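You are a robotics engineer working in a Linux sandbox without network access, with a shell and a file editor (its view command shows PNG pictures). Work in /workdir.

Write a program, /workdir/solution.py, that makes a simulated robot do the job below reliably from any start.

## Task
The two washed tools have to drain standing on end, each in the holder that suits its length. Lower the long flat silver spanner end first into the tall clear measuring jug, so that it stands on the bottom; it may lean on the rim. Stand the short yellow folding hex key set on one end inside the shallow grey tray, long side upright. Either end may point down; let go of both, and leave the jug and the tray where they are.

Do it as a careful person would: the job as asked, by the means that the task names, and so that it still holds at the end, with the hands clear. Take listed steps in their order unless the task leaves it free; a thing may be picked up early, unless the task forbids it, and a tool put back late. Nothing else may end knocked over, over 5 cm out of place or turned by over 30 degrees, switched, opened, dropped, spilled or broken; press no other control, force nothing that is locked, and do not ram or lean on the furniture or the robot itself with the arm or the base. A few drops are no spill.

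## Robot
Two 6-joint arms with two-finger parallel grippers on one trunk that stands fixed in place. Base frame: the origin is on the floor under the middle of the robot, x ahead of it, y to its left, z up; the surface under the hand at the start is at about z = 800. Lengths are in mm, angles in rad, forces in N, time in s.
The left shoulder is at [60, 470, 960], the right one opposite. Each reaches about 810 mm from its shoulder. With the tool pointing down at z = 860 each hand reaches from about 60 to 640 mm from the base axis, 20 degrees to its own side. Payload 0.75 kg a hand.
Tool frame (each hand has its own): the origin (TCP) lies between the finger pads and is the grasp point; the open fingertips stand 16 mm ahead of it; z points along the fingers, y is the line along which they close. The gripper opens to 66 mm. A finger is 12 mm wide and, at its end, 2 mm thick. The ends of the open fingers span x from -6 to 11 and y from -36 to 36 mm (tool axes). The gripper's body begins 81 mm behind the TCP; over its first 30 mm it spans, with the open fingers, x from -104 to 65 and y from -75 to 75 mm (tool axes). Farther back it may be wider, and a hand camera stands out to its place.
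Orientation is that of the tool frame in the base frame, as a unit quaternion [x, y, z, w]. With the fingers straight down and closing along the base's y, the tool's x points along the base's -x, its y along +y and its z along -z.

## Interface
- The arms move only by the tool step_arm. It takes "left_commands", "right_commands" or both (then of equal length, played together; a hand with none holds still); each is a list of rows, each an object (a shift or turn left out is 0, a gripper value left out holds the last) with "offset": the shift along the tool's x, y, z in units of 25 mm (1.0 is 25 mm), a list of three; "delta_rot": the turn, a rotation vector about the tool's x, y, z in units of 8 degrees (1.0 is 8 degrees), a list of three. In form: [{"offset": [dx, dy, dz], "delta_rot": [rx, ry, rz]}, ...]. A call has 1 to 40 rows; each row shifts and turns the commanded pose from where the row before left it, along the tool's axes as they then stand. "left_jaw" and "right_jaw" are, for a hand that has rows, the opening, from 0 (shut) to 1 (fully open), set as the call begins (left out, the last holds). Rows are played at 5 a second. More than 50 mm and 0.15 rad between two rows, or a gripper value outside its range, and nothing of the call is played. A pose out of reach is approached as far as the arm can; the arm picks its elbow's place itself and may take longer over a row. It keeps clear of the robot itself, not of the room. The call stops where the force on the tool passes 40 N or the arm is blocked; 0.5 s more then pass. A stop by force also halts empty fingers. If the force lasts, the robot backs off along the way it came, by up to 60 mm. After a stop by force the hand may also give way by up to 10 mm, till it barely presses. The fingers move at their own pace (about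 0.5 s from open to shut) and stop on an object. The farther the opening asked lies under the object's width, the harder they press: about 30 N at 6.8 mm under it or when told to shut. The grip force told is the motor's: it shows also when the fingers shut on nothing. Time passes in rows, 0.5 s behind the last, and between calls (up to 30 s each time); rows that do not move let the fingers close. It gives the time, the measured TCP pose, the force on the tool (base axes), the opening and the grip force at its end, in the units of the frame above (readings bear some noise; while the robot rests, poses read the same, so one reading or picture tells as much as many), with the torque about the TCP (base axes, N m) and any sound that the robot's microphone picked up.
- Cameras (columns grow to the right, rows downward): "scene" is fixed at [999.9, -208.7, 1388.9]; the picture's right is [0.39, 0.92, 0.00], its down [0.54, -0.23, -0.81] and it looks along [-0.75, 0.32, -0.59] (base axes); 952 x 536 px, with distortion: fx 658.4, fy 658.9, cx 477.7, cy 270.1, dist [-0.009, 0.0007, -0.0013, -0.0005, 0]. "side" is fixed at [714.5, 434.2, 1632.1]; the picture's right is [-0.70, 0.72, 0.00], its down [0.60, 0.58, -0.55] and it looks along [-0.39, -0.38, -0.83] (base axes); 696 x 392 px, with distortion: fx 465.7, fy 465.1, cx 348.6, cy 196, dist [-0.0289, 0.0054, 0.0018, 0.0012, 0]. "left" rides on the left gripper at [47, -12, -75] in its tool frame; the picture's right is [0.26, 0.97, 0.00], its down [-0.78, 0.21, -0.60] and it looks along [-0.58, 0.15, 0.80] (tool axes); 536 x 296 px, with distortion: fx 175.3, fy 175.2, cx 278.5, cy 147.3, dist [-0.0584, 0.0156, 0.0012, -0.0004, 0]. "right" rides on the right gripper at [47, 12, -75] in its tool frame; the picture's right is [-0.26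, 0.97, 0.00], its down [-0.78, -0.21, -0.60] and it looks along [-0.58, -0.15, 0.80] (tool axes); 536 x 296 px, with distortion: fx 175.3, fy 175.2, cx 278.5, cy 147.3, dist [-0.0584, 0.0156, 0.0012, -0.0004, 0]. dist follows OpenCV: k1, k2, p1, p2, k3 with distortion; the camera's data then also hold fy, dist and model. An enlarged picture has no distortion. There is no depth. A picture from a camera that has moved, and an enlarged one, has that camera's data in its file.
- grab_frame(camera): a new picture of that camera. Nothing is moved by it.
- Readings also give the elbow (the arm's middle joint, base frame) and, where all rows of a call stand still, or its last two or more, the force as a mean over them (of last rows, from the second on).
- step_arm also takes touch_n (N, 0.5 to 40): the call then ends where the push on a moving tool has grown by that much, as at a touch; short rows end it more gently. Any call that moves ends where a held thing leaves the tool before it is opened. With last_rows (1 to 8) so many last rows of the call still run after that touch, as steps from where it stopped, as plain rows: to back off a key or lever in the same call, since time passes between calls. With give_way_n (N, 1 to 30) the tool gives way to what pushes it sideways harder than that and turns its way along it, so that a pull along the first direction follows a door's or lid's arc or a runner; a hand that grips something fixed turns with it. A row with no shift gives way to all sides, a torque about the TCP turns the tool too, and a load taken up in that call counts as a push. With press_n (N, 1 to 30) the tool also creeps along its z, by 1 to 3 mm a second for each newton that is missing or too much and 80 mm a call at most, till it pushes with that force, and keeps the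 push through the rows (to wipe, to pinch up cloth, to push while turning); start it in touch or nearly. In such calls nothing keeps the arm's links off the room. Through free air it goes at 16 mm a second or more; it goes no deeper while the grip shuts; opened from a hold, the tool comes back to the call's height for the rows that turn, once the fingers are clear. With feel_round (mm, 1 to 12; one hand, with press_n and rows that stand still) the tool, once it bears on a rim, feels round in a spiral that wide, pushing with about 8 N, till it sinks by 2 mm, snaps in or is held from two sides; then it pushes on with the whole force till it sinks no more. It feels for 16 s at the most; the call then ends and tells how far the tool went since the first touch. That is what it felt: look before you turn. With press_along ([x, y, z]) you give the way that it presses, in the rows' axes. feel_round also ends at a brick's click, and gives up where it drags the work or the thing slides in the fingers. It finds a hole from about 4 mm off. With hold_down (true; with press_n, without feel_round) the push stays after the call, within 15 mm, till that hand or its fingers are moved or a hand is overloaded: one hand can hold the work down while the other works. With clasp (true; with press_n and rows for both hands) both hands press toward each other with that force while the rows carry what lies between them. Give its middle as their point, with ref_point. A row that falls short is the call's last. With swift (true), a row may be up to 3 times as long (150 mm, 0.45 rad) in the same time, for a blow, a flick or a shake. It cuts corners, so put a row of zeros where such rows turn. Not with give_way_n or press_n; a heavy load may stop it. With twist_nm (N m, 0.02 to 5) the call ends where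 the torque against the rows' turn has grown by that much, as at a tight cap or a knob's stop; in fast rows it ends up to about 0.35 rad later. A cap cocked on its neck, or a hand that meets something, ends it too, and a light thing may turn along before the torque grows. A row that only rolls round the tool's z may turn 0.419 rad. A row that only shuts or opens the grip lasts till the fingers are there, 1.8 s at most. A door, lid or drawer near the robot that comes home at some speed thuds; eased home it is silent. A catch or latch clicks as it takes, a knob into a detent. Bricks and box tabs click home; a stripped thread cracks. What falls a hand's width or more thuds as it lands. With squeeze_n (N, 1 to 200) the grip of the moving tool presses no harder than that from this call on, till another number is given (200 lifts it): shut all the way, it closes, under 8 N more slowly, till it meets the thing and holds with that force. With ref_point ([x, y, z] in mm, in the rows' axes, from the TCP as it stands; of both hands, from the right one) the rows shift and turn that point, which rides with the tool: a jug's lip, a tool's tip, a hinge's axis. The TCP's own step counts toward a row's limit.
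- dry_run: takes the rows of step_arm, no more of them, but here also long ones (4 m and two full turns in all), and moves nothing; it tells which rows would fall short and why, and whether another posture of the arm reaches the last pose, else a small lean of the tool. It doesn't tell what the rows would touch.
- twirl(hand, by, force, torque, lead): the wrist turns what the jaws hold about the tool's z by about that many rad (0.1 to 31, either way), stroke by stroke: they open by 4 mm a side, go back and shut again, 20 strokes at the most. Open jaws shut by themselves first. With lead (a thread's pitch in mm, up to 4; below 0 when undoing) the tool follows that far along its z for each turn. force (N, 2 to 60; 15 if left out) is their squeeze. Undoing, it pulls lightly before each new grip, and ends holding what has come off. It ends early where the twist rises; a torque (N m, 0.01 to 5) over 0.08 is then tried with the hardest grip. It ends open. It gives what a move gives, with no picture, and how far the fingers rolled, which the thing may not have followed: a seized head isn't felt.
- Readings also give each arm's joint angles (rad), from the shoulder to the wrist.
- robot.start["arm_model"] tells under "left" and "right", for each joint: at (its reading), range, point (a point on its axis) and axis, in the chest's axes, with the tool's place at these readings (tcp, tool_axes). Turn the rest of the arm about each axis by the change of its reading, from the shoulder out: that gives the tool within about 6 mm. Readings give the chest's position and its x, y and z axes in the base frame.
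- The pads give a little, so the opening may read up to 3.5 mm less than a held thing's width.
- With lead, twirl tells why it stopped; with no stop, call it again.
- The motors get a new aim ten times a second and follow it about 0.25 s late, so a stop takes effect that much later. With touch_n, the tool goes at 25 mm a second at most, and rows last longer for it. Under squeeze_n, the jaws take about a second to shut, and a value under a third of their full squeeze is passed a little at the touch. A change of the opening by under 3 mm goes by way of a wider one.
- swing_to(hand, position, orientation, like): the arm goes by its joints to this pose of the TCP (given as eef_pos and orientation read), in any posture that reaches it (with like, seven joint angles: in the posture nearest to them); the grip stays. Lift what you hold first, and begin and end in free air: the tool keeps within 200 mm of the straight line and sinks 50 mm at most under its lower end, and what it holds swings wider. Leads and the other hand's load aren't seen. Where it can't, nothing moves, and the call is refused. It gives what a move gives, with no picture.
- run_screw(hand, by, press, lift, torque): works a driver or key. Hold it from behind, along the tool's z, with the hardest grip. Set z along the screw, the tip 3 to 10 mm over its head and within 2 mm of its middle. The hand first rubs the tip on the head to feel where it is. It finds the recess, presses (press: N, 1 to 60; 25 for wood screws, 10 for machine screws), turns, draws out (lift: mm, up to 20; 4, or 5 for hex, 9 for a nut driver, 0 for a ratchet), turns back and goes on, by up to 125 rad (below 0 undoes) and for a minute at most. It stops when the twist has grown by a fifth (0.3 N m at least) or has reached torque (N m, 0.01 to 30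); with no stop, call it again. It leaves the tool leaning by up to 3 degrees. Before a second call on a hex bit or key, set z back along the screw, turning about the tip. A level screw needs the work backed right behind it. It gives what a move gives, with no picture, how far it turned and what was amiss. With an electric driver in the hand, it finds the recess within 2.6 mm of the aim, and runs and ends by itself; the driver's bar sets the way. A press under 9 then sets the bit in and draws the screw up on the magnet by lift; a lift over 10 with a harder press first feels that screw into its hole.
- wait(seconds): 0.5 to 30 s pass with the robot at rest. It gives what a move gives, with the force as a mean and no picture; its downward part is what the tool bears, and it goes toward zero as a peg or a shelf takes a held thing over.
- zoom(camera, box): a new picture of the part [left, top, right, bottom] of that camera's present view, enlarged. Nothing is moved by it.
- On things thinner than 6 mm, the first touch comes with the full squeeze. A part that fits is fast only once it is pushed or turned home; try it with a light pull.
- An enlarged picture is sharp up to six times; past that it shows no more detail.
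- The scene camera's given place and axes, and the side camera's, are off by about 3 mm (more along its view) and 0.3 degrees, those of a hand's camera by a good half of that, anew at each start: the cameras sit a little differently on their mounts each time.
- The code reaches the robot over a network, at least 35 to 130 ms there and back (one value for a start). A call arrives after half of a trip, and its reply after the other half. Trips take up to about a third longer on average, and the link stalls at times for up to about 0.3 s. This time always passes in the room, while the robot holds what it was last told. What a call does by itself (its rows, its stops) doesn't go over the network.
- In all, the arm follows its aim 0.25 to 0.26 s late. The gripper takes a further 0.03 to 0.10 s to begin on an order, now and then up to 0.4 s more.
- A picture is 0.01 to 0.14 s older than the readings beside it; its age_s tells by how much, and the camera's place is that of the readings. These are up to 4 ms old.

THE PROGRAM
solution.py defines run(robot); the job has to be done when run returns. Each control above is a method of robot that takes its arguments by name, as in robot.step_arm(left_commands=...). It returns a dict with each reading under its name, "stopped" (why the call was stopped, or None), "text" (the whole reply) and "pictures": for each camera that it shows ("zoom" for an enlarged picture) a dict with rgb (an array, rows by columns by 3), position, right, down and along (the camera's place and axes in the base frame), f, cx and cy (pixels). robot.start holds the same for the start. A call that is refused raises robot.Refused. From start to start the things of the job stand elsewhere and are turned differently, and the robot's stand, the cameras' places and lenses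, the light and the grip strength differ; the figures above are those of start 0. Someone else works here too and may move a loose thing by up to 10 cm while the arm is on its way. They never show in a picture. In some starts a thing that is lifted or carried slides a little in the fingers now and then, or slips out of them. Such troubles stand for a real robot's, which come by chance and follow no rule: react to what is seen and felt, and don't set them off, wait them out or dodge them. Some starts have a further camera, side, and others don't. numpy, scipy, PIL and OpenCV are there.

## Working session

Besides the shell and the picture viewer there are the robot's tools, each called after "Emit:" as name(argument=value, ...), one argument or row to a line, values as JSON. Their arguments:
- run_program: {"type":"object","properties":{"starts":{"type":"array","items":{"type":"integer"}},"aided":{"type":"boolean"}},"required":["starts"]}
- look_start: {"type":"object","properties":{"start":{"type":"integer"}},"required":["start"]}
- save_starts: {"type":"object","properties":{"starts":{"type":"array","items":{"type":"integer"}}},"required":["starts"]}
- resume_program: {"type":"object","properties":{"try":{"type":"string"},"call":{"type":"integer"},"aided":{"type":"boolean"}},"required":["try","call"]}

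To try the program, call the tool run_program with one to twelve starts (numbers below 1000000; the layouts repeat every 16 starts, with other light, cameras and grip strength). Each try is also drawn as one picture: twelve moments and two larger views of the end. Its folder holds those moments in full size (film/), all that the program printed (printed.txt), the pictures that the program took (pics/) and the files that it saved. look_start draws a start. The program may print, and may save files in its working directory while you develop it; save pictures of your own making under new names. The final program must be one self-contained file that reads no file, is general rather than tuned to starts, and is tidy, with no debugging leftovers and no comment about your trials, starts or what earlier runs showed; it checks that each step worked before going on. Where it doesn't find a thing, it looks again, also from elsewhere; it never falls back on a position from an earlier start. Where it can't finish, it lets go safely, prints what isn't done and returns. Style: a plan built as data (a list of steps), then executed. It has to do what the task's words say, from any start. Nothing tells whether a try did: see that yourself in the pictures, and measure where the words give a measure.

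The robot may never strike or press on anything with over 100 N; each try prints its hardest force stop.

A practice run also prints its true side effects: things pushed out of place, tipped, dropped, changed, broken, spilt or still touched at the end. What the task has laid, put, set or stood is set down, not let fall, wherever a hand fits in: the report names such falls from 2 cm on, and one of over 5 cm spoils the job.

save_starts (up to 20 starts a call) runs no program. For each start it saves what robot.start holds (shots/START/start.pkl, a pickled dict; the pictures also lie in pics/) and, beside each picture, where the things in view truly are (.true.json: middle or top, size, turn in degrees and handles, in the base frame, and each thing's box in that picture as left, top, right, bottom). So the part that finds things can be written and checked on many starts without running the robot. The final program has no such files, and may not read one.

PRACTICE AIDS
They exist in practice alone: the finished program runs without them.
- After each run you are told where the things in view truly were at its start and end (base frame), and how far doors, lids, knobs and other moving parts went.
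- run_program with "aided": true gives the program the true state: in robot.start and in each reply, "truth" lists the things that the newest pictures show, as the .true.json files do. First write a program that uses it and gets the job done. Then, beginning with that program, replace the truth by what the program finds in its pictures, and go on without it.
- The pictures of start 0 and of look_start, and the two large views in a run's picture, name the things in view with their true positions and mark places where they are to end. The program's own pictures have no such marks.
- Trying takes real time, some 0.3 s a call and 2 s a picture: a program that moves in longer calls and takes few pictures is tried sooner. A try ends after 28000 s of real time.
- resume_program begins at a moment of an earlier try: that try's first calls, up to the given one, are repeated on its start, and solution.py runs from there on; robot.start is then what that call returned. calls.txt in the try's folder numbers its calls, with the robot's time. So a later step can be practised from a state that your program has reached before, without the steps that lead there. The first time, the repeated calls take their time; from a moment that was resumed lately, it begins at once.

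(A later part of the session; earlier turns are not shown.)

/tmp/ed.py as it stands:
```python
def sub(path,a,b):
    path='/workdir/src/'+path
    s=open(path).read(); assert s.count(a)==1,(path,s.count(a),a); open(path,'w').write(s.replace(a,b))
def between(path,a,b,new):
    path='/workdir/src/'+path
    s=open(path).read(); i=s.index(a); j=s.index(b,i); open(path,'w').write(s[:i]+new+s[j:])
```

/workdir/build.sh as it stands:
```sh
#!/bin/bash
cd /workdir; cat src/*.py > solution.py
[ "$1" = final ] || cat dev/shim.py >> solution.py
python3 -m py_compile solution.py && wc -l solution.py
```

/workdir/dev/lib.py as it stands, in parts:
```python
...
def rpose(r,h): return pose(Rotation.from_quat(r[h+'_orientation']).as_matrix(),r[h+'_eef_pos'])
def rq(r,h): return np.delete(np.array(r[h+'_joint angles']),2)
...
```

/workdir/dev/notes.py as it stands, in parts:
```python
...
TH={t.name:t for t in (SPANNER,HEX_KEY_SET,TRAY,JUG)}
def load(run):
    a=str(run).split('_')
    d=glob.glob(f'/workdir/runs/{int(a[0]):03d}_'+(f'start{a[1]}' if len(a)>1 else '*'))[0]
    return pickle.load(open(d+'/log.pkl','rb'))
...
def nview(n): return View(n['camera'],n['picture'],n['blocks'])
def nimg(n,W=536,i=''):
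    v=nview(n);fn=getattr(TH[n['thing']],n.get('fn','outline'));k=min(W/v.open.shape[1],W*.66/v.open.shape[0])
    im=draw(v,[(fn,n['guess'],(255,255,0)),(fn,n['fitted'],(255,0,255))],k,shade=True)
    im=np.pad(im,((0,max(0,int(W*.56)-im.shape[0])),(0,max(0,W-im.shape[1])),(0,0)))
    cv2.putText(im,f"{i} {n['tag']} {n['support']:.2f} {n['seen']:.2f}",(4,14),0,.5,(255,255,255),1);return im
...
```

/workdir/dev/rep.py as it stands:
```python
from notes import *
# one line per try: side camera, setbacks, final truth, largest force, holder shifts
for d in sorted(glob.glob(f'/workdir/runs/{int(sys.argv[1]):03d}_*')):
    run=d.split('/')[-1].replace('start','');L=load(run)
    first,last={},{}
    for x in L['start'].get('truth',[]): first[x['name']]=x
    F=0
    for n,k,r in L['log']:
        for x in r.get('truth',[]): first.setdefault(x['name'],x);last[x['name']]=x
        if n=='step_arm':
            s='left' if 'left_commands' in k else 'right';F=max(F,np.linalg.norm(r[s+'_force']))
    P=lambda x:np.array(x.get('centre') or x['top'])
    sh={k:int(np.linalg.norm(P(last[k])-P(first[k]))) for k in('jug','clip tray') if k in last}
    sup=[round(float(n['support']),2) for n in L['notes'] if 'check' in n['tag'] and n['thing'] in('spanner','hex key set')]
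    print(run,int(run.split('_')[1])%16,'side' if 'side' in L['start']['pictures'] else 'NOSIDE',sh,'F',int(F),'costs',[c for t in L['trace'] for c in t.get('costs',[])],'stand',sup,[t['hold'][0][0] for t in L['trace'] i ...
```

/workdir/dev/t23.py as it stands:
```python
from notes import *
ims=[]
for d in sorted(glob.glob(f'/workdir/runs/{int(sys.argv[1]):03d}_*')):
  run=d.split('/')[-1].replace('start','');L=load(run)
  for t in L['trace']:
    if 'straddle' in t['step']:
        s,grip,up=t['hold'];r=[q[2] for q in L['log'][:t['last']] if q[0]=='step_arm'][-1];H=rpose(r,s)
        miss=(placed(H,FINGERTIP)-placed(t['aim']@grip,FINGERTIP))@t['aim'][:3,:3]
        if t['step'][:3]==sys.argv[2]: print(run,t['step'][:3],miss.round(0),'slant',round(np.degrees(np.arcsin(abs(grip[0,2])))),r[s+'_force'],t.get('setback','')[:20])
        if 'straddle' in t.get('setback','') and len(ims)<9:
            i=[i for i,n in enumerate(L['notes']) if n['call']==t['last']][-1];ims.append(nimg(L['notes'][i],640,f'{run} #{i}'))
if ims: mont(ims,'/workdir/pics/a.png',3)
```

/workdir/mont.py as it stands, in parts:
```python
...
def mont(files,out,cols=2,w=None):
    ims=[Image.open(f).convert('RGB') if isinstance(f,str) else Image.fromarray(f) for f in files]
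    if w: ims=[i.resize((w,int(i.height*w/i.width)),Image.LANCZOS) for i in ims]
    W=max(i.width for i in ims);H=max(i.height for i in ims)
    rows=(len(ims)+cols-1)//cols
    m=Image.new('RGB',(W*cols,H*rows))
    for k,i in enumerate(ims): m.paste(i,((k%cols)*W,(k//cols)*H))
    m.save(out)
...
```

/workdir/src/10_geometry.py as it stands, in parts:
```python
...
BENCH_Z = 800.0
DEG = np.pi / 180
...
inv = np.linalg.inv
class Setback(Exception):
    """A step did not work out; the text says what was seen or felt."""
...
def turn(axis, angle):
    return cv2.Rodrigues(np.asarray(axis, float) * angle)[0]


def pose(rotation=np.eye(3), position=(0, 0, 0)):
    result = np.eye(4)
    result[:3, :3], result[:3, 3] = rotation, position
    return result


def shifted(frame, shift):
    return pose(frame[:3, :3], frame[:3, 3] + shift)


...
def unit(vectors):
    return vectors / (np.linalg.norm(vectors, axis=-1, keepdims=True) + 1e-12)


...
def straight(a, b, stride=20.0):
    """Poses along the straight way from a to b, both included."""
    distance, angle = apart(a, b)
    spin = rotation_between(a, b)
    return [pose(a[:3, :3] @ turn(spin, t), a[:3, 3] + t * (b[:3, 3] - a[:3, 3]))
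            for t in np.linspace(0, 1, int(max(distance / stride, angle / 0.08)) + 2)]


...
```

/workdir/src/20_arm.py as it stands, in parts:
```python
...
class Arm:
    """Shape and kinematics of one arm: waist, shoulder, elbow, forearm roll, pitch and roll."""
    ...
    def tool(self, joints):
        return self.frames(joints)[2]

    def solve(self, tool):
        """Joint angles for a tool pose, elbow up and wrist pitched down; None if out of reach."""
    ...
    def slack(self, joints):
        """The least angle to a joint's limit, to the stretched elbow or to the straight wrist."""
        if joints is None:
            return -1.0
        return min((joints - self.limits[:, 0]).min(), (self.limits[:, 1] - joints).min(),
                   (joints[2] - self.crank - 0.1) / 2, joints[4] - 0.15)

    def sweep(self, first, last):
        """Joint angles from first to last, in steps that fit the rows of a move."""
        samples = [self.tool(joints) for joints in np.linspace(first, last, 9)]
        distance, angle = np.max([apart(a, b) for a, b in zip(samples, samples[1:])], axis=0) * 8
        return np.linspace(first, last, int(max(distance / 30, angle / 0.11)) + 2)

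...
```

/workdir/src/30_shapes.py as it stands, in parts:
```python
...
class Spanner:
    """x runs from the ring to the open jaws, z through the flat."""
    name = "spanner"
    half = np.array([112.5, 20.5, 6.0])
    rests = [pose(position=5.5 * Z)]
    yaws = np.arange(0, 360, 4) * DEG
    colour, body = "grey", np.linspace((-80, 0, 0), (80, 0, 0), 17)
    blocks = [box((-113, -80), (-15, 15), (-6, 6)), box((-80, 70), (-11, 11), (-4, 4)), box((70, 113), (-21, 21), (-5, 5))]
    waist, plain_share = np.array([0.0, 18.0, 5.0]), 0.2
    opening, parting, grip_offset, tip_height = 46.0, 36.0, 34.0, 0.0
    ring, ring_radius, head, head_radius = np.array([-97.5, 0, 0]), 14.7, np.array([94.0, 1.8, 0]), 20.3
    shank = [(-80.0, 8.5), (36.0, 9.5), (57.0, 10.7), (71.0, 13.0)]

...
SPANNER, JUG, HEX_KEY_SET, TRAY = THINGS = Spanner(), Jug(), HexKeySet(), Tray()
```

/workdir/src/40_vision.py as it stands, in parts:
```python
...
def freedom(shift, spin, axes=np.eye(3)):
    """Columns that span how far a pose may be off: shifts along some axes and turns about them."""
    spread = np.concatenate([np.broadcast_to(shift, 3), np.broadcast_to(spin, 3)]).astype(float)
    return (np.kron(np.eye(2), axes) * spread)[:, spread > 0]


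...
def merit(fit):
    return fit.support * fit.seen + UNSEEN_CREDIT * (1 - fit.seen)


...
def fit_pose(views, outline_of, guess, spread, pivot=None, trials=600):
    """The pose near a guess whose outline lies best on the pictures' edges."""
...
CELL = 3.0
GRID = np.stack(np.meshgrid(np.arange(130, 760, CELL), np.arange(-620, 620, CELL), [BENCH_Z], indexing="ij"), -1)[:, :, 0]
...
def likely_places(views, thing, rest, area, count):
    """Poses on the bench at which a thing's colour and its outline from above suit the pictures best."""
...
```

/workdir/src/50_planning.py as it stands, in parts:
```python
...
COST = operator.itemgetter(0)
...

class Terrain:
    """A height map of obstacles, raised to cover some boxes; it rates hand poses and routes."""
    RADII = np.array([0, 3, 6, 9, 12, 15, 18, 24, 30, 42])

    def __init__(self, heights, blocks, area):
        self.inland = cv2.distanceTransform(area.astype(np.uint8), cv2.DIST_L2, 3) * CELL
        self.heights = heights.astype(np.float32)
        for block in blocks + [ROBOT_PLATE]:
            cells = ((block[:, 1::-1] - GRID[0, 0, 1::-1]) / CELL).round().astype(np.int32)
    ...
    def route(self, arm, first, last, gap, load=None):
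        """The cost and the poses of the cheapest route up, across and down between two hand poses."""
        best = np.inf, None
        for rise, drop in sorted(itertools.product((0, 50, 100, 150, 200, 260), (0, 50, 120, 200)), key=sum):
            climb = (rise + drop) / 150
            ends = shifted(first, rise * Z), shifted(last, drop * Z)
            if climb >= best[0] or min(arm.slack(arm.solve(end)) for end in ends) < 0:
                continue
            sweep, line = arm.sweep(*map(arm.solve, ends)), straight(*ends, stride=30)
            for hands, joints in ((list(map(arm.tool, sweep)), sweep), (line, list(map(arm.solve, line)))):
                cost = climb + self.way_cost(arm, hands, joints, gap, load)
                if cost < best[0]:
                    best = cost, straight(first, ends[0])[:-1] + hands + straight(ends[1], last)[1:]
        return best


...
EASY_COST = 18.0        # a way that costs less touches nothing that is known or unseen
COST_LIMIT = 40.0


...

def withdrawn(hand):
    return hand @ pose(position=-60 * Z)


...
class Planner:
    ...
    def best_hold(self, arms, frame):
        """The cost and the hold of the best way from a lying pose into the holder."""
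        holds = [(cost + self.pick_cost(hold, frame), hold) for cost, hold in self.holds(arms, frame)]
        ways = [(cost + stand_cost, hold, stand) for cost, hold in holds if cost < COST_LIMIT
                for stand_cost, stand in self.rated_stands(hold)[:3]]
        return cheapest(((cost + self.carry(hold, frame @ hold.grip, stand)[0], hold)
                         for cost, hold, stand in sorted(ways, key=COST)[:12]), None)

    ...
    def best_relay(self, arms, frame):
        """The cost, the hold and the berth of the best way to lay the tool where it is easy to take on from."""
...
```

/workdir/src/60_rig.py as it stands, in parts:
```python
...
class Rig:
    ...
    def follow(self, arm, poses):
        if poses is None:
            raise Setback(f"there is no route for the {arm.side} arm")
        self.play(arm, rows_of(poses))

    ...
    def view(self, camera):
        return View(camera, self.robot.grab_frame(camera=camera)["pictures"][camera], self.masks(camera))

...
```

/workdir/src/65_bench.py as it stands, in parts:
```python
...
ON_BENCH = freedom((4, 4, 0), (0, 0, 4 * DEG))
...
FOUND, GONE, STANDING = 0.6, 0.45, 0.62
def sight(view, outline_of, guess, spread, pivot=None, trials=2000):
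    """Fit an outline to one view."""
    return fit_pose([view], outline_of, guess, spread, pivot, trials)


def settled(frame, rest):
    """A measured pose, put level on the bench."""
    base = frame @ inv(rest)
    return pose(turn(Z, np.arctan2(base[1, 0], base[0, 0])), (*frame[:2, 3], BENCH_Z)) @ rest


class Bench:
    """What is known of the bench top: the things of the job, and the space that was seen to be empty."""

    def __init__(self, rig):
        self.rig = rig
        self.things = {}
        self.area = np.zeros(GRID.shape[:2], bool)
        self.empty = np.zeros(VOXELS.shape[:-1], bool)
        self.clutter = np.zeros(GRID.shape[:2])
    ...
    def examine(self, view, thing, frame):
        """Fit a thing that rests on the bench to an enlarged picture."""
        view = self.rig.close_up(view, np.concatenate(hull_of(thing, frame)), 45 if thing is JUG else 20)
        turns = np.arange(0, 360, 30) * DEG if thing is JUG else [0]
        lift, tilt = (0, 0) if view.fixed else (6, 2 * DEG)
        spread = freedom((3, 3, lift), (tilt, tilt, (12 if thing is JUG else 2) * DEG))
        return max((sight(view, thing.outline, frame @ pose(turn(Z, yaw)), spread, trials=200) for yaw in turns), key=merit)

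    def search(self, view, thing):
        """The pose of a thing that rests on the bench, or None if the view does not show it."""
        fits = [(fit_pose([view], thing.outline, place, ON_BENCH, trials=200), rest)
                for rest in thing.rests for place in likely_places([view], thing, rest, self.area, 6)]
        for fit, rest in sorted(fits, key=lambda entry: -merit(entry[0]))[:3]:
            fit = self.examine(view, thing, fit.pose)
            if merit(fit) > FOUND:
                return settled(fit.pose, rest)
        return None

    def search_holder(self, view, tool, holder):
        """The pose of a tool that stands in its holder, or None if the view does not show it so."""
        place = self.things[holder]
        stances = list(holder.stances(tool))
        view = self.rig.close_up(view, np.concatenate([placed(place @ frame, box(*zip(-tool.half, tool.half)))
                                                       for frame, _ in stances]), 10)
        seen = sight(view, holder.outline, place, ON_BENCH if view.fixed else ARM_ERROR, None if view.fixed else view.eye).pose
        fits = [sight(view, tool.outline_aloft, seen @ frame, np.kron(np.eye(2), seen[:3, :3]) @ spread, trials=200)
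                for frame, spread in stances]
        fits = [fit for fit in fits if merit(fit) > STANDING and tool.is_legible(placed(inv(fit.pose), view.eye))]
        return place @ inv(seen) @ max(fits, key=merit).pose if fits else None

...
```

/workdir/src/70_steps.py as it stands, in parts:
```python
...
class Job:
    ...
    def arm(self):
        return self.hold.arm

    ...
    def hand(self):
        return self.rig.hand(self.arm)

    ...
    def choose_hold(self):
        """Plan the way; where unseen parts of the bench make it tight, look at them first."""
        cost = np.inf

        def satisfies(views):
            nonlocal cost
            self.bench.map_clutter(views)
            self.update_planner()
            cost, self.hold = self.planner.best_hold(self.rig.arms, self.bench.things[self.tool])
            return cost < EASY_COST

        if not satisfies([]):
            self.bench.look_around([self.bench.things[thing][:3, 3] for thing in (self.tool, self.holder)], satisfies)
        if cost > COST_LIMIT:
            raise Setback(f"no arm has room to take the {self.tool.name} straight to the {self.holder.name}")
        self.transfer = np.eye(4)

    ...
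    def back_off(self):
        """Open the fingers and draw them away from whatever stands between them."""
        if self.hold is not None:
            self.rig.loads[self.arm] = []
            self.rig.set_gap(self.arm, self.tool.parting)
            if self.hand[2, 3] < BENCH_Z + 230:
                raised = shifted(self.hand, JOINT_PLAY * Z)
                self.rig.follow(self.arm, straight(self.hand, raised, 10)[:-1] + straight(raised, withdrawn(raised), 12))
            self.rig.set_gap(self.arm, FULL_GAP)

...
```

```bash
cd /workdir/dev; python3 ev.py 17_58 7 18; python3 - <<'E'
from notes import *
L=load('17_58');A=Arm('right',L['start']);print(A.limits.T)
for i in (7,10,11,12,14,15):
    r=L['log'][i][2]
    if 'right_eef_pos' in r: print(i,rq(r,'right'),A.solve(rpose(r,'right')),A.slack(A.solve(rpose(r,'right'))))
E
python3 ev.py 17_53 96 122;  python3 ev.py 17_55 48 72 | grep -v '#'; python3 - <<'E'
from notes import *
L=load('17_53');N=L['notes']
I=[i for i,n in enumerate(N) if 100<n['call']<=120 and n['thing'][:3]=='hex']
mont([nimg(N[i],640,i) for i in I[:6]],'/workdir/pics/a.png',3)
E
```

```text
   7 #3 sc tray 0.88/1.00 d[1 0 0] r0
== spa:choose_hold [2.4] right 
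== spa:reach_for_tool  right the spanner seems to have been moved
8 t22 r 21r [ 481 -205  860] F[-32 -13   0] g66.0 
   8 true span[ 432 -242  805   -8    1]
   9 true span[ 435 -245  805   -8    1]
   9 #4 ri span 0.44/0.77 d[  9 -43  -9] r3
   10 true span[ 457 -270  805   -8    1]
== spa:lay_down  right 
== spa:back_off  right 
11 t25 r 1r [ 482 -205  860] F[-8 -3  2] g36.0 
12 t27 r 8r [ 496 -208  908] F[-8 -3  2] g36.0 
13 t28 r 1r [ 497 -208  911] F[-6 -3  1] g66.0 
== spa:survey  right there is no route for the right arm
== spa:lay_down  right 
== spa:back_off  right 
15 t31 r 1r [ 496 -208  911] F[-1  0  1] g36.0 
16 t32 r 9r [ 494 -209  904] F[ 9  4 -2] g36.0 
17 t33 r 1r [ 494 -210  904] F[6 2 1] g66.0 
== spa:survey  right there is no route for the right arm
[[-3.05 -1.82  0.03 -3.05 -1.83 -3.05]
 [ 3.05  1.22  3.11  3.05  2.2   3.05]]
7 [ 0.43  1.01  0.71  0.35  1.89 -2.5 ] [ 0.43  1.    0.72  0.35  1.89 -2.5 ] 0.210098379208062
10 [ 0.43  1.01  0.71  0.35  1.89 -2.5 ] [ 0.43  1.01  0.71  0.35  1.9  -2.5 ] 0.2060151929747554
11 [ 0.41  1.16  0.24  0.41  2.19 -2.39] None -1.0
12 [ 0.41  1.16  0.23  0.41  2.2  -2.39] None -1.0
14 [ 0.41  1.16  0.23  0.41  2.2  -2.39] None -1.0
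15 [ 0.41  1.17  0.25  0.41  2.2  -2.39] None -1.0
   96 #36 le hex  0.88/1.00 d[ 1 -3 -1] r0
== hex:grip_tool  left 
97 t176 l 1r [396 379 828] F[ 5  2 10] g35.3 
== hex:lift_tool  left 
98 t178 l 7r [390 380 873] F[  0   0 -13] g35.3 
   98 true hex [390 348 859 -95   2]
   99 #37 le hex  0.87/0.80 d[0 0 0] r0
== hex:carry_to_holder  left stopped in row 8 (left hand): the held thing left the tool; 
100 t182 l 34r [386 359 930] F[ 1 -1  0] g0.0 stopped in row 8 (left hand): the held thing left 
   100 true hex [ 361  429  814 -139  180]
== hex:lay_down  left 
== hex:back_off  left 
102 t185 l 1r [386 360 929] F[0 0 0] g66.1 
103 t187 l 9r [ 392  386 1002] F[ 1 -1 -9] g66.1 
104 t188 l 1r [ 393  386 1003] F[  2  -1 -10] g66.1 
== hex:survey  left 
105 t192 l 19r [  57  215 1085] F[  2 -12   2] g66.1 
   107 #38 sc hex  0.85/1.00 d[1 0 0] r0
   108 #39 sc tray 0.68/1.00 d[0 1 0] r0
== hex:choose_hold [1.7] left 
== hex:reach_for_tool  left the hand's camera does not show the hex key set
109 t205 l 30r [306 365 870] F[ 1 -2  8] g66.1 
   110 #40 le hex  0.52/1.00 d[-16 -20  17] r4
== hex:lay_down  left 
== hex:back_off  left 
112 t208 l 1r [305 366 869] F[ 0 -2  6] g66.1 
113 t210 l 8r [280 349 938] F[  3   0 -10] g66.1 
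114 t211 l 1r [279 349 939] F[  3   0 -11] g66.1 
== hex:survey  left 
115 t217 l 28r [  60  219 1089] F[ 0 -2 -9] g66.1 
   117 #41 sc hex  0.85/1.00 d[1 1 0] r0
   118 #42 sc tray 0.68/1.00 d[0 1 0] r0
== hex:choose_hold [2.0] left 
== hex:reach_for_tool  left the hand's camera does not show the hex key set
119 t230 l 26r [430 466 865] F[3 0 5] g66.1 
   120 #43 le hex  0.52/0.99 d[-1 17  5] r3
== hex:lay_down  left 
== hex:back_off  left 
122 t233 l 1r [430 466 864] F[1 0 5] g66.1 
48 t88 l 20r [ 436  363 1048] F[-13   3  -3] g66.0 
50 t94 l 20r [  62  217 1086] F[  0 -12   7] g66.0 
51 t98 l 20r [ 471  197 1059] F[-19  11  -8] g66.0 
53 t104 l 20r [  63  216 1083] F[  1 -11   7] g66.0 
== hex:reach_for_tool  left 
54 t108 l 18r [370 384 882] F[ 1 -2  7] g66.0 
== hex:straddle_tool  left 
56 t110 l 3r [404 379 870] F[-11   4   0] g66.0 
57 t111 l 1r [405 378 870] F[-9  2  0] g60.0 
59 t113 l 7r [414 373 830] F[2 0 6] g60.0 
== hex:grip_tool  left 
61 t115 l 1r [414 374 829] F[ 5 -1  8] g35.4 
== hex:lift_tool  left 
62 t117 l 7r [407 376 874] F[  0   0 -12] g35.4 
   62 true hex [426 370 857 165   1]
== hex:carry_to_holder  left there is no room to stand the hex key set in the tray with t
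== hex:lay_down  left 
65 t120 l 3r [413 372 888] F[  0   0 -11] g35.4 
   65 true hex [432 366 872 165   1]
66 t121 l 4r [420 372 871] F[ 1 -2  4] g35.4 
   66 true hex [440 366 856 165   1]
67 t123 l 5r press [420 372 861] F[ 2 -1  6] g35.4 
   67 true hex [440 367 846 165   1]
68 t124 l 5r press [421 373 852] F[ 2 -2  5] g35.4 
   68 true hex [441 366 837 165   1]
69 t126 l 5r press [420 373 842] F[-1  0  4] g35.4 
   69 true hex [440 366 827 165   1]
70 t127 l 5r press [421 372 833] F[ 2 -1  5] g35.4 
   70 true hex [440 366 818 165   1]
71 t129 l 5r press [422 372 829] F[ 3 -2 11] g35.4 
   71 true hex [441 366 814 165   0]
72 t131 l 5r press [422 372 829] F[ 0 -1  9] g35.4 
```

View /workdir/pics/a.png

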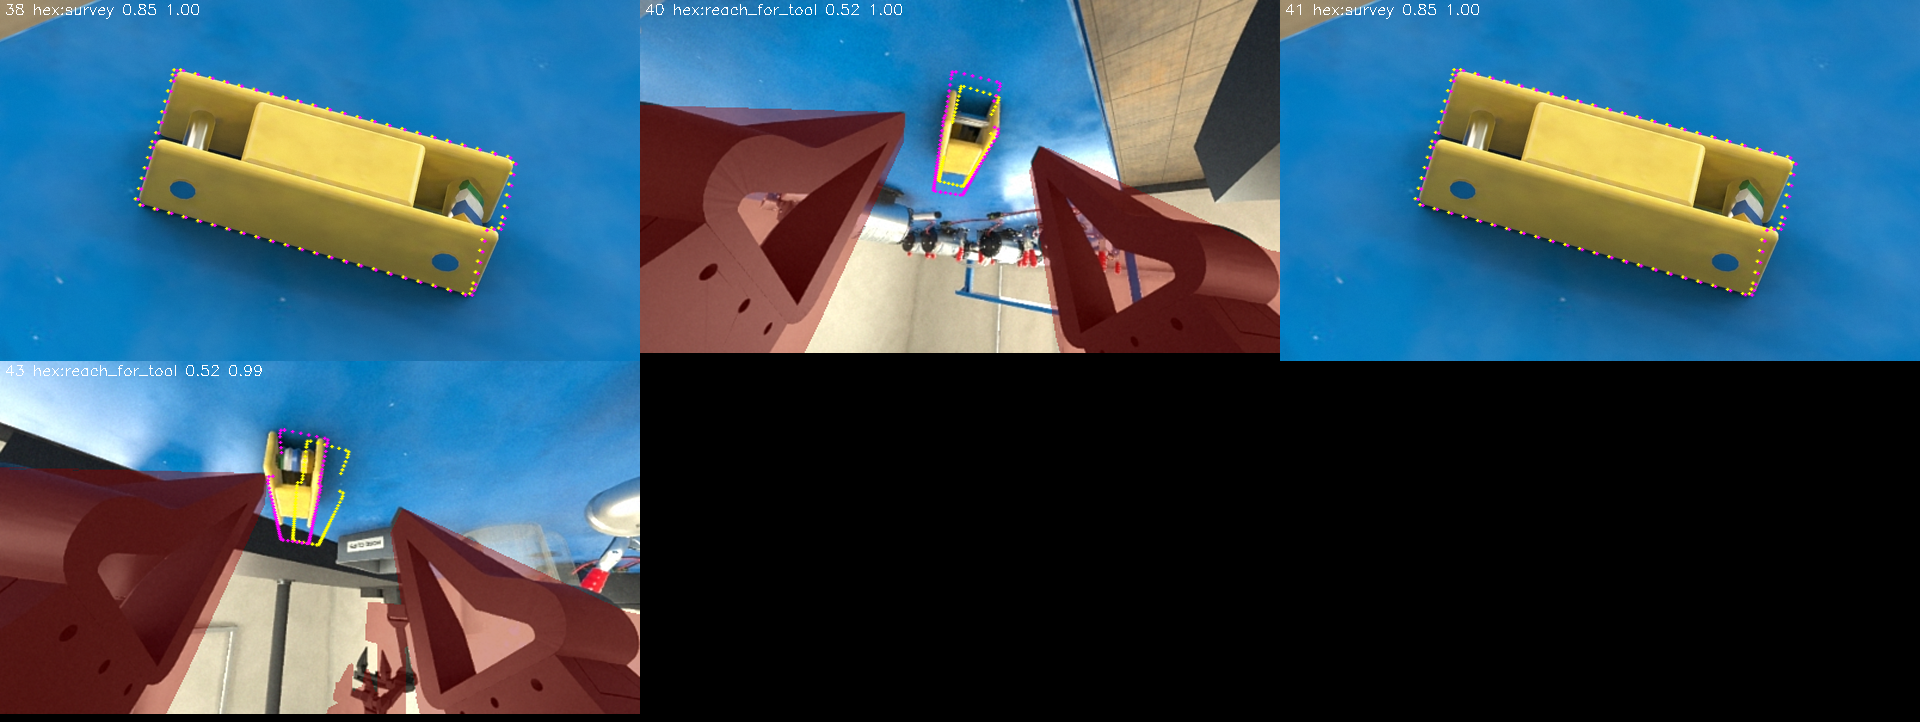

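```bash
cd /workdir/dev; python3 rep.py 17; python3 - <<'E'
from notes import *
L=load('17_58')
for i in (11,15): print(L['log'][i][2]['text'][:600],'\n')
L=load('17_55')
for t in L['trace']:
    if t['step'][:3]=='hex' and t['hold']: 
        g=t['hold'][1];print(t['step'],g[:3,3].round(0),round(np.degrees(np.arcsin(abs(g[0,2])))),t['hold'][2],t.get('costs'))
E
python3 t23.py 17 hex;  python3 ev.py 17_53 20 50 | grep -v '#'
```

```text
017_50 2 side {'jug': 1, 'clip tray': 0} F 18 costs [3.2, 2.0] stand [0.74, 0.84, 0.93] ['r', 'l']
017_53 5 side {'jug': 1, 'clip tray': 0} F 25 costs [2.1, inf, inf, inf, inf, 2.6, 2.1, 1.7, 2.0, 4.7, 5.0, 7.7, 8.0, 10.7] stand [0.88, 0.87] ['l']
017_55 7 side {'jug': 3, 'clip tray': 0} F 23 costs [3.6, 29.5, 29.5, 29.5, 29.5, 12.2] stand [0.76, 0.92, 0.86] ['r', 'l']
017_56 8 side {'jug': 2, 'clip tray': 0} F 29 costs [2.8, 26.7, 1.7] stand [0.92, 0.81] ['r', 'l']
017_58 10 side {'jug': 0, 'clip tray': 0} F 36 costs [2.4] stand [] []
017_61 13 side {'jug': 1, 'clip tray': 0} F 24 costs [3.2, 2.3] stand [0.98, 0.9] ['r', 'l']
017_62 14 side {'jug': 3, 'clip tray': 0} F 30 costs [3.7, 2.2] stand [0.92, 0.8] ['r', 'l']
017_63 15 side {'jug': 1, 'clip tray': 0} F 32 costs [2.7, 2.4, 1.9] stand [0.83, 0.91] ['l', 'l']
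time: 26.7
left_eef_pos: [62.0, 219.0, 1087.0]
left_orientation: [0.705, 0.709, 0.009, 0.001]
left_force: [-0.9, -5.2, -0.2]
left_moment: [-0.16, 0.03, 0.04]
left_finger_gap: 66.0
left_finger_force: 0.1
left_joint angles: [1.574, -0.347, 0.0, 1.836, -0.014, 1.663, 0.007]
left_elbow: [59.9, 516.0, 1262.1]
right_eef_pos: [496.1, -208.2, 907.5]
right_orientation: [0.953, -0.082, -0.289, -0.035]
right_force: [-8.3, -3.2, 1.6]
right_moment: [0.11, -0.42, -0.17]
right_finger_gap: 36.0
right_finger_force: 0.1
right_joint angles: [0.414, 1.164, 0.0, 0.241, 0.41, 2.194, -2.393]
right_elbow: [334.0, -34 

time: 31.6
left_eef_pos: [62.0, 219.5, 1086.8]
left_orientation: [0.705, 0.709, 0.009, 0.001]
left_force: [0.9, -3.8, -0.1]
left_moment: [-0.13, 0.02, 0.05]
left_finger_gap: 66.0
left_finger_force: 0.0
left_joint angles: [1.574, -0.347, 0.0, 1.838, -0.014, 1.663, 0.007]
left_elbow: [59.9, 516.0, 1262.1]
right_eef_pos: [493.6, -209.4, 904.2]
right_orientation: [0.95, -0.085, -0.298, -0.03]
right_force: [9.1, 3.5, -1.7]
right_moment: [-0.12, 0.43, 0.2]
right_finger_gap: 36.0
right_finger_force: 0.0
right_joint angles: [0.414, 1.168, 0.0, 0.253, 0.41, 2.201, -2.388]
right_elbow: [334.0, -349.8, 1 

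hex:choose_hold [25.  0.  9.] 15 [1. 0. 0.] [29.5, 29.5, 29.5, 29.5]
hex:reach_for_tool [25.  0.  9.] 15 [1. 0. 0.] None
hex:straddle_tool [25.  0.  9.] 15 [1. 0. 0.] None
hex:grip_tool [22.  0. 15.] 15 [1. 0. 0.] None
hex:lift_tool [21.  0. 16.] 13 [1. 0. 0.] None
hex:carry_to_holder [21.  0. 16.] 13 [1. 0. 0.] None
hex:lay_down [21.  0. 16.] 13 [1. 0. 0.] None
hex:back_off [21.  0. 16.] 13 [1. 0. 0.] None
hex:survey [21.  0. 16.] 13 [1. 0. 0.] None
hex:choose_hold [27.  0.  9.] 25 [1. 0. 0.] [12.2]
hex:reach_for_tool [27.  0.  9.] 25 [1. 0. 0.] None
hex:straddle_tool [27.  0.  9.] 25 [1. 0. 0.] None
hex:grip_tool [25.  0. 16.] 25 [1. 0. 0.] None
hex:lift_tool [25.  0. 16.] 23 [1. 0. 0.] None
hex:carry_to_holder [25. -0. 17.] 22 [1. 0. 0.] None
hex:hover_over_holder [25. -0. 17.] 22 [1. 0. 0.] None
hex:lower_into_holder [25. -0. 16.] 22 [1. 0. 0.] None
hex:let_go [25. -0. 16.] 22 [1. 0. 0.] None
hex:check_standing [25. -0. 16.] 22 [1. 0. 0.] None
017_50 hex [ 1. -2.  3.] slant 25 [-1.6, 3.3, 2.5] 
017_53 hex [ 4. -1.  9.] slant 25 [3.2, 0.4, 6.4] 
017_55 hex [-3.  1.  7.] slant 15 [2.3, -0.4, 6.2] 
017_55 hex [-0.  1.  6.] slant 25 [-5.6, 0.9, 5.3] 
017_56 hex [-1. -2.  4.] slant 33 [-4.7, 1.1, 5.7] 
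017_61 hex [ 4. -1.  7.] slant 25 [2.9, -3.4, 6.0] 
017_62 hex [4. 1. 8.] slant 25 [1.2, -0.6, 7.0] 
017_63 hex [ 0. -4.  9.] slant 33 [4.5, 0.5, 7.2] 
21 t43 r 15r [  64 -215 1085] F[ 2 13  7] g66.1 
22 t47 l 19r [ 443  181 1060] F[-17  12  -7] g66.1 
24 t52 l 19r [  64  214 1085] F[  1 -13   6] g66.1 
== spa:choose_relay  right 
== spa:reach_for_tool  right 
26 t63 r 30r [ 328 -168  864] F[ -7 -12   2] g66.1 
== spa:straddle_tool  right 
28 t64 r 3r [ 338 -210  821] F[ 8 13 -7] g66.1 
29 t65 r 1r [ 338 -211  821] F[ 8 13 -7] g46.0 
31 t66 r 2r [ 339 -211  817] F[ 7 11 -4] g46.0 
32 t68 r 5r press [ 340 -211  816] F[ 1  8 10] g44.8 
== spa:grip_tool  right 
34 t70 r 1r [ 342 -210  816] F[2 6 6] g19.4 
== spa:lift_tool  right 
35 t72 r 7r [ 338 -214  860] F[  0   0 -11] g19.4 
   35 true span[ 350 -261  849  105    2]
== spa:lay_down  right 
37 t74 r 7r [ 358 -107  894] F[ -9 -18  -1] g19.4 
   37 true span[ 372 -153  881  107    1]
38 t76 r 6r [ 356 -107  846] F[-4 -8  3] g19.4 
   38 true span[ 370 -154  836  107    2]
39 t77 r 5r press [ 356 -106  833] F[ 0 -2  4] g19.4 
   39 true span[ 370 -153  822  107    2]
40 t79 r 5r press [ 356 -106  821] F[2 3 3] g19.4 
   40 true span[ 371 -153  810  107    2]
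41 t80 r 5r press [ 356 -105  817] F[-2 -4 11] g19.4 
   41 true span[ 371 -153  805  107    1]
42 t82 r 5r press [ 356 -105  817] F[3 7 8] g19.4 
== spa:back_off  right 
43 t83 r 1r [ 357 -105  817] F[-1 -1  7] g35.3 
44 t86 r 9r [344 -78 884] F[ -4 -12  -2] g35.3 
45 t87 r 1r [344 -78 886] F[ -7 -15  -2] g66.1 
== spa:survey  right 
46 t94 r 34r [  59 -221 1090] F[ 1 12  7] g66.1 
== spa:choose_hold [2.6] left 
== spa:reach_for_tool  left 
50 t104 l 20r [342 -63 862] F[-10  15   3] g66.1 
```

```bash
cd /workdir/dev; python3 - <<'E'
from notes import *
L=load('17_58')
for i in (11,15,19): print(L['log'][i][2]['text'][580:],'\n',[k for k in L['log'][i][2] if 'left' not in k and 'right' not in k])
A=Arm('right',L['start']);print(A.crank)
# how often does any reply mention falling short?
import collections,re
C=collections.Counter()
for d in sorted(glob.glob('/workdir/runs/01[5-9]_*')):
    run=d.split('/')[-1].replace('start','');L=load(run)
    for n,k,r in L['log']:
        for line in r['text'].split('\n'):
            if n in('step_arm','wait') and not re.match(r'(time|left_|right_|chest)',line): C[re.sub(r'[-\d.]+','#',line)[:170]]+=1
for k,v in C.most_common(14): print(v,k)
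E
```

```text
t_elbow: [334.0, -349.9, 1023.9]
right hand out of reach, approached as far as the arm can: row 6 (row 6: joint 5 at its end (1 is at the shoulder); short by 12.0 mm and 0.0 rad)
right joints allow a turn about the tool's z of: [5.411, -0.524]
chest position: [-0.0, -0.1, 959.7]
chest axes: [[1.0, 0.0, 0.0], [0.0, 1.0, 0.0], [0.0, 0.0, 1.0]] 
 ['stopped', 'text', 'time', 'chest position', 'chest axes', 'truth', 'pictures']
w: [334.0, -349.8, 1022.8]
right hand out of reach, approached as far as the arm can: row 2 (row 2: joint 5 at its end (1 is at the shoulder); short by 10.0 mm and 0.0 rad)
right joints allow a turn about the tool's z of: [5.411, -0.524]
chest position: [-0.0, -0.1, 959.7]
chest axes: [[1.0, 0.0, 0.0], [0.0, 1.0, 0.0], [0.0, 0.0, 1.0]] 
 ['stopped', 'text', 'time', 'chest position', 'chest axes', 'truth', 'pictures']
elbow: [333.1, -350.1, 1026.2]
right hand out of reach, approached as far as the arm can: row 2 (row 2: joint 5 at its end (1 is at the shoulder); short by 10.0 mm and 0.0 rad)
right joints allow a turn about the tool's z of: [5.411, -0.524]
chest position: [-0.0, -0.1, 959.7]
chest axes: [[1.0, 0.0, 0.0], [0.0, 1.0, 0.0], [0.0, 0.0, 1.0]] 
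 ['stopped', 'text', 'time', 'chest position', 'chest axes', 'truth', 'pictures']
0.19584509457125832
745 left joints allow a turn about the tool's z of: [#, #]
632 right joints allow a turn about the tool's z of: [#, #]
10 right hand out of reach, approached as far as the arm can: row # (row #: joint # at its end (# is at the shoulder); short by # mm and # rad)
2 stopped in row # (left hand): the held thing left the tool; the commanded pose is now the measured one
```

```bash
cd /workdir; python3 - <<'E'
import sys; sys.path.insert(0,'/tmp')
from ed import *
between('50_planning.py','''        best = np.inf, None
        for rise, drop''','''            sweep, line =''','''        best = np.inf, None
        pairs = itertools.product(waypoints(arm, first), waypoints(arm, last))
        for climb, ends in sorted(((a[0] + b[0], (a[1], b[1])) for a, b in pairs), key=COST):
            if climb >= best[0]:
                break
''')
sub('50_planning.py','''class Terrain:''','''def waypoints(arm, hand):
    """Poses above a hand, some drawn in toward the shoulder, each with the cost of going by way of it."""
    inward = unit((arm.shoulder - hand[:3, 3]) * (1, 1, 0))
    for rise, pull in ((0, 0), (50, 0), (110, 0), (180, 0), (260, 0), (20, 60), (110, 100)):
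        waypoint = shifted(hand, rise * Z + pull * inward)
        if arm.reaches(waypoint):
            yield (rise + 4 * pull) / 150, waypoint


class Terrain:''')
sub('20_arm.py','''    def sweep(self''','''    def reaches(self, tool):
        return self.slack(self.solve(tool)) >= 0

    def sweep(self''')
sub('50_planning.py','''def withdrawn(hand):
    return hand @ pose(position=-60 * Z)
''','''def withdrawn(hand):
    return hand @ pose(position=-60 * Z)
''')
sub('70_steps.py','''                self.rig.follow(self.arm, straight(self.hand, raised, 10)[:-1] + straight(raised, withdrawn(raised), 12))
''','''                poses = straight(self.hand, raised, 10)[:-1] + straight(raised, withdrawn(raised), 12)
                self.rig.follow(self.arm, list(itertools.takewhile(self.arm.reaches, poses)))
''')
between('65_bench.py','def settled','class Bench','''def settled(thing, frame):
    """A measured pose, put level on the bench, for each way to rest; the likeliest comes first."""
    rests = sorted(thing.rests, key=lambda rest: -(frame @ inv(rest))[2, 2])
    base = frame @ inv(rests[0])
    return [pose(turn(Z, np.arctan2(base[1, 0], base[0, 0])), (*frame[:2, 3], BENCH_Z)) @ rest for rest in rests]


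''')
between('65_bench.py','        turns = np.arange(0, 360, 30) * DEG if thing is JUG else [0]','    def search_holder','''        turns = np.arange(0, 360, 30) * DEG if thing is JUG else [0]
        lift, tilt = (0, 0) if view.fixed else (6, 2 * DEG)
        spread = freedom((4, 4, lift), (tilt, tilt, (12 if thing is JUG else 2) * DEG))
        return max((sight(view, thing.outline, guess @ pose(turn(Z, yaw)), spread, trials=200)
                    for guess in settled(thing, frame) for yaw in turns), key=merit)

    def search(self, view, thing):
        """The pose of a thing that rests on the bench, or None if the view does not show it."""
        fits = [fit_pose([view], thing.outline, place, ON_BENCH, trials=200)
                for rest in thing.rests for place in likely_places([view], thing, rest, self.area, 6)]
        for fit in sorted(fits, key=merit, reverse=True)[:2 + len(thing.rests)]:
            fit = self.examine(view, thing, fit.pose)
            if merit(fit) > FOUND:
                return settled(thing, fit.pose)[0]
        return None

''')
sub('30_shapes.py','rests = [pose(position=5.5 * Z)]','rests = [pose(position=5.5 * Z), pose(turn(X, np.pi), 5.5 * Z)]')
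between('70_steps.py','''        if cost > COST_LIMIT:
            raise Setback(f"no arm has room to take''','''        self.transfer = np.eye(4)''','''        if cost > COST_LIMIT or cost > EASY_COST and cost > RELAY_COST + self.planner.best_relay(self.rig.arms, frame)[0]:
            raise Setback(f"there is too little room to take the {self.tool.name} straight to the {self.holder.name}")
''')
sub('70_steps.py','''        cost = np.inf

        def satisfies''','''        cost, frame = np.inf, self.bench.things[self.tool]

        def satisfies''')
sub('70_steps.py','self.planner.best_hold(self.rig.arms, self.bench.things[self.tool])','self.planner.best_hold(self.rig.arms, frame)')
sub('70_steps.py','[self.bench.things[thing][:3, 3] for thing in (self.tool, self.holder)], satisfies','[frame[:3, 3], self.planner.place[:3, 3]], satisfies')
sub('50_planning.py','COST_LIMIT = 40.0','COST_LIMIT = 40.0\nRELAY_COST = 10.0       # for laying a tool down on the way and taking it up anew')
E
cd dev; cat > t24.py <<'E'
from notes import *
# re-examine logged survey close-ups with all rests
for d in sorted(glob.glob('/workdir/runs/01[67]_*')):
    run=d.split('/')[-1].replace('start','');L=load(run);out=[];done=set()
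    for i,n in enumerate(L['notes']):
        if 'survey' in n['tag'] and n['thing'] in('spanner','hex key set') and n['support']>.55 and n['fn']=='outline':
            k=(n['thing'],tuple((n['fitted'][:2,3]/10).round()))
            if k in done: continue
            done.add(k)
            v=nview(n);th=TH[n['thing']]
            out.append((n['thing'][:3],[round(float(merit(sight(v,th.outline,g,freedom((4,4,0),(0,0,2*DEG)),trials=200))),2) for g in settled(th,n['guess'])]))
    print(run,out)
L=load('17_58');r=L['log'][12][2];A=Arm('right',L['start'])
ter=Terrain(np.full(GRID.shape[:2],945.),[],np.ones(GRID.shape[:2],bool))
c,p=ter.route(A,rpose(r,'right'),rpose(L['log'][0][2],'right'),66);print(c,[x[:3,3].round() for x in p[::3]])
E
python3 t24.py
```

```text
016_26 [('spa', [0.74, 0.57]), ('hex', [0.98, 0.44])]
016_31 [('spa', [1.0, 0.83]), ('hex', [0.86, 0.42])]
016_32 [('spa', [0.94, 0.84]), ('hex', [0.99, 0.43]), ('hex', [0.67, 0.39])]
016_33 [('spa', [1.0, 0.8]), ('hex', [0.97, 0.71]), ('hex', [0.97, 0.71])]
016_36 [('spa', [0.93, 0.77]), ('hex', [0.99, 0.7])]
016_37 [('spa', [0.99, 0.84]), ('hex', [0.99, 0.43])]
016_38 [('spa', [1.0, 0.81]), ('hex', [1.0, 0.47]), ('hex', [1.0, 0.37])]
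016_39 [('spa', [0.7, 0.55]), ('hex', [0.99, 0.46]), ('spa', [0.96, 0.79])]
016_40 [('spa', [0.96, 0.82]), ('hex', [0.99, 0.35]), ('spa', [0.94, 0.8])]
016_45 [('spa', [0.91, 0.75]), ('hex', [0.99, 0.47])]
017_50 [('spa', [0.99, 0.82]), ('hex', [0.99, 0.56])]
017_53 [('spa', [0.98, 0.84]), ('hex', [0.98, 0.41]), ('spa', [0.99, 0.84]), ('spa', [0.97, 0.83]), ('hex', [0.85, 0.97])]
017_55 [('spa', [0.7, 0.53]), ('hex', [0.99, 0.42]), ('hex', [0.99, 0.44])]
017_56 [('spa', [0.97, 0.83]), ('hex', [0.55, 0.39]), ('hex', [0.59, 0.44])]
017_58 [('spa', [0.76, 0.57]), ('hex', [1.0, 0.67])]
017_61 [('spa', [0.98, 0.8]), ('hex', [0.94, 0.62])]
017_62 [('spa', [0.87, 0.8]), ('hex', [0.92, 0.68])]
017_63 [('spa', [0.91, 0.83]), ('hex', [0.81, 0.49]), ('hex', [1.0, 0.49])]
4.939425522564802 [array([ 497., -208.,  911.]), array([ 465., -227.,  952.]), array([ 432., -247.,  993.]), array([ 390., -241., 1029.]), array([ 323., -200., 1049.]), array([ 252., -178., 1066.]), array([ 184., -174., 1078.]), array([ 123., -186., 1085.]), array([  73., -210., 1088.])]/workdir/src/50_planning.py:56: RuntimeWarning: overflow encountered in multiply
  self.inland = cv2.distanceTransform(area.astype(np.uint8), cv2.DIST_L2, 3) * CELL
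```

```bash
cd /workdir; python3 - <<'E'
import sys; sys.path.insert(0,'/tmp')
from ed import *
sub('50_planning.py','cv2.distanceTransform(area.astype(np.uint8), cv2.DIST_L2, 3) * CELL','CELL * cv2.distanceTransform(area.astype(np.uint8), cv2.DIST_L2, 3).clip(0, 100)')
E
./build.sh
```

```text
1462 solution.py
```

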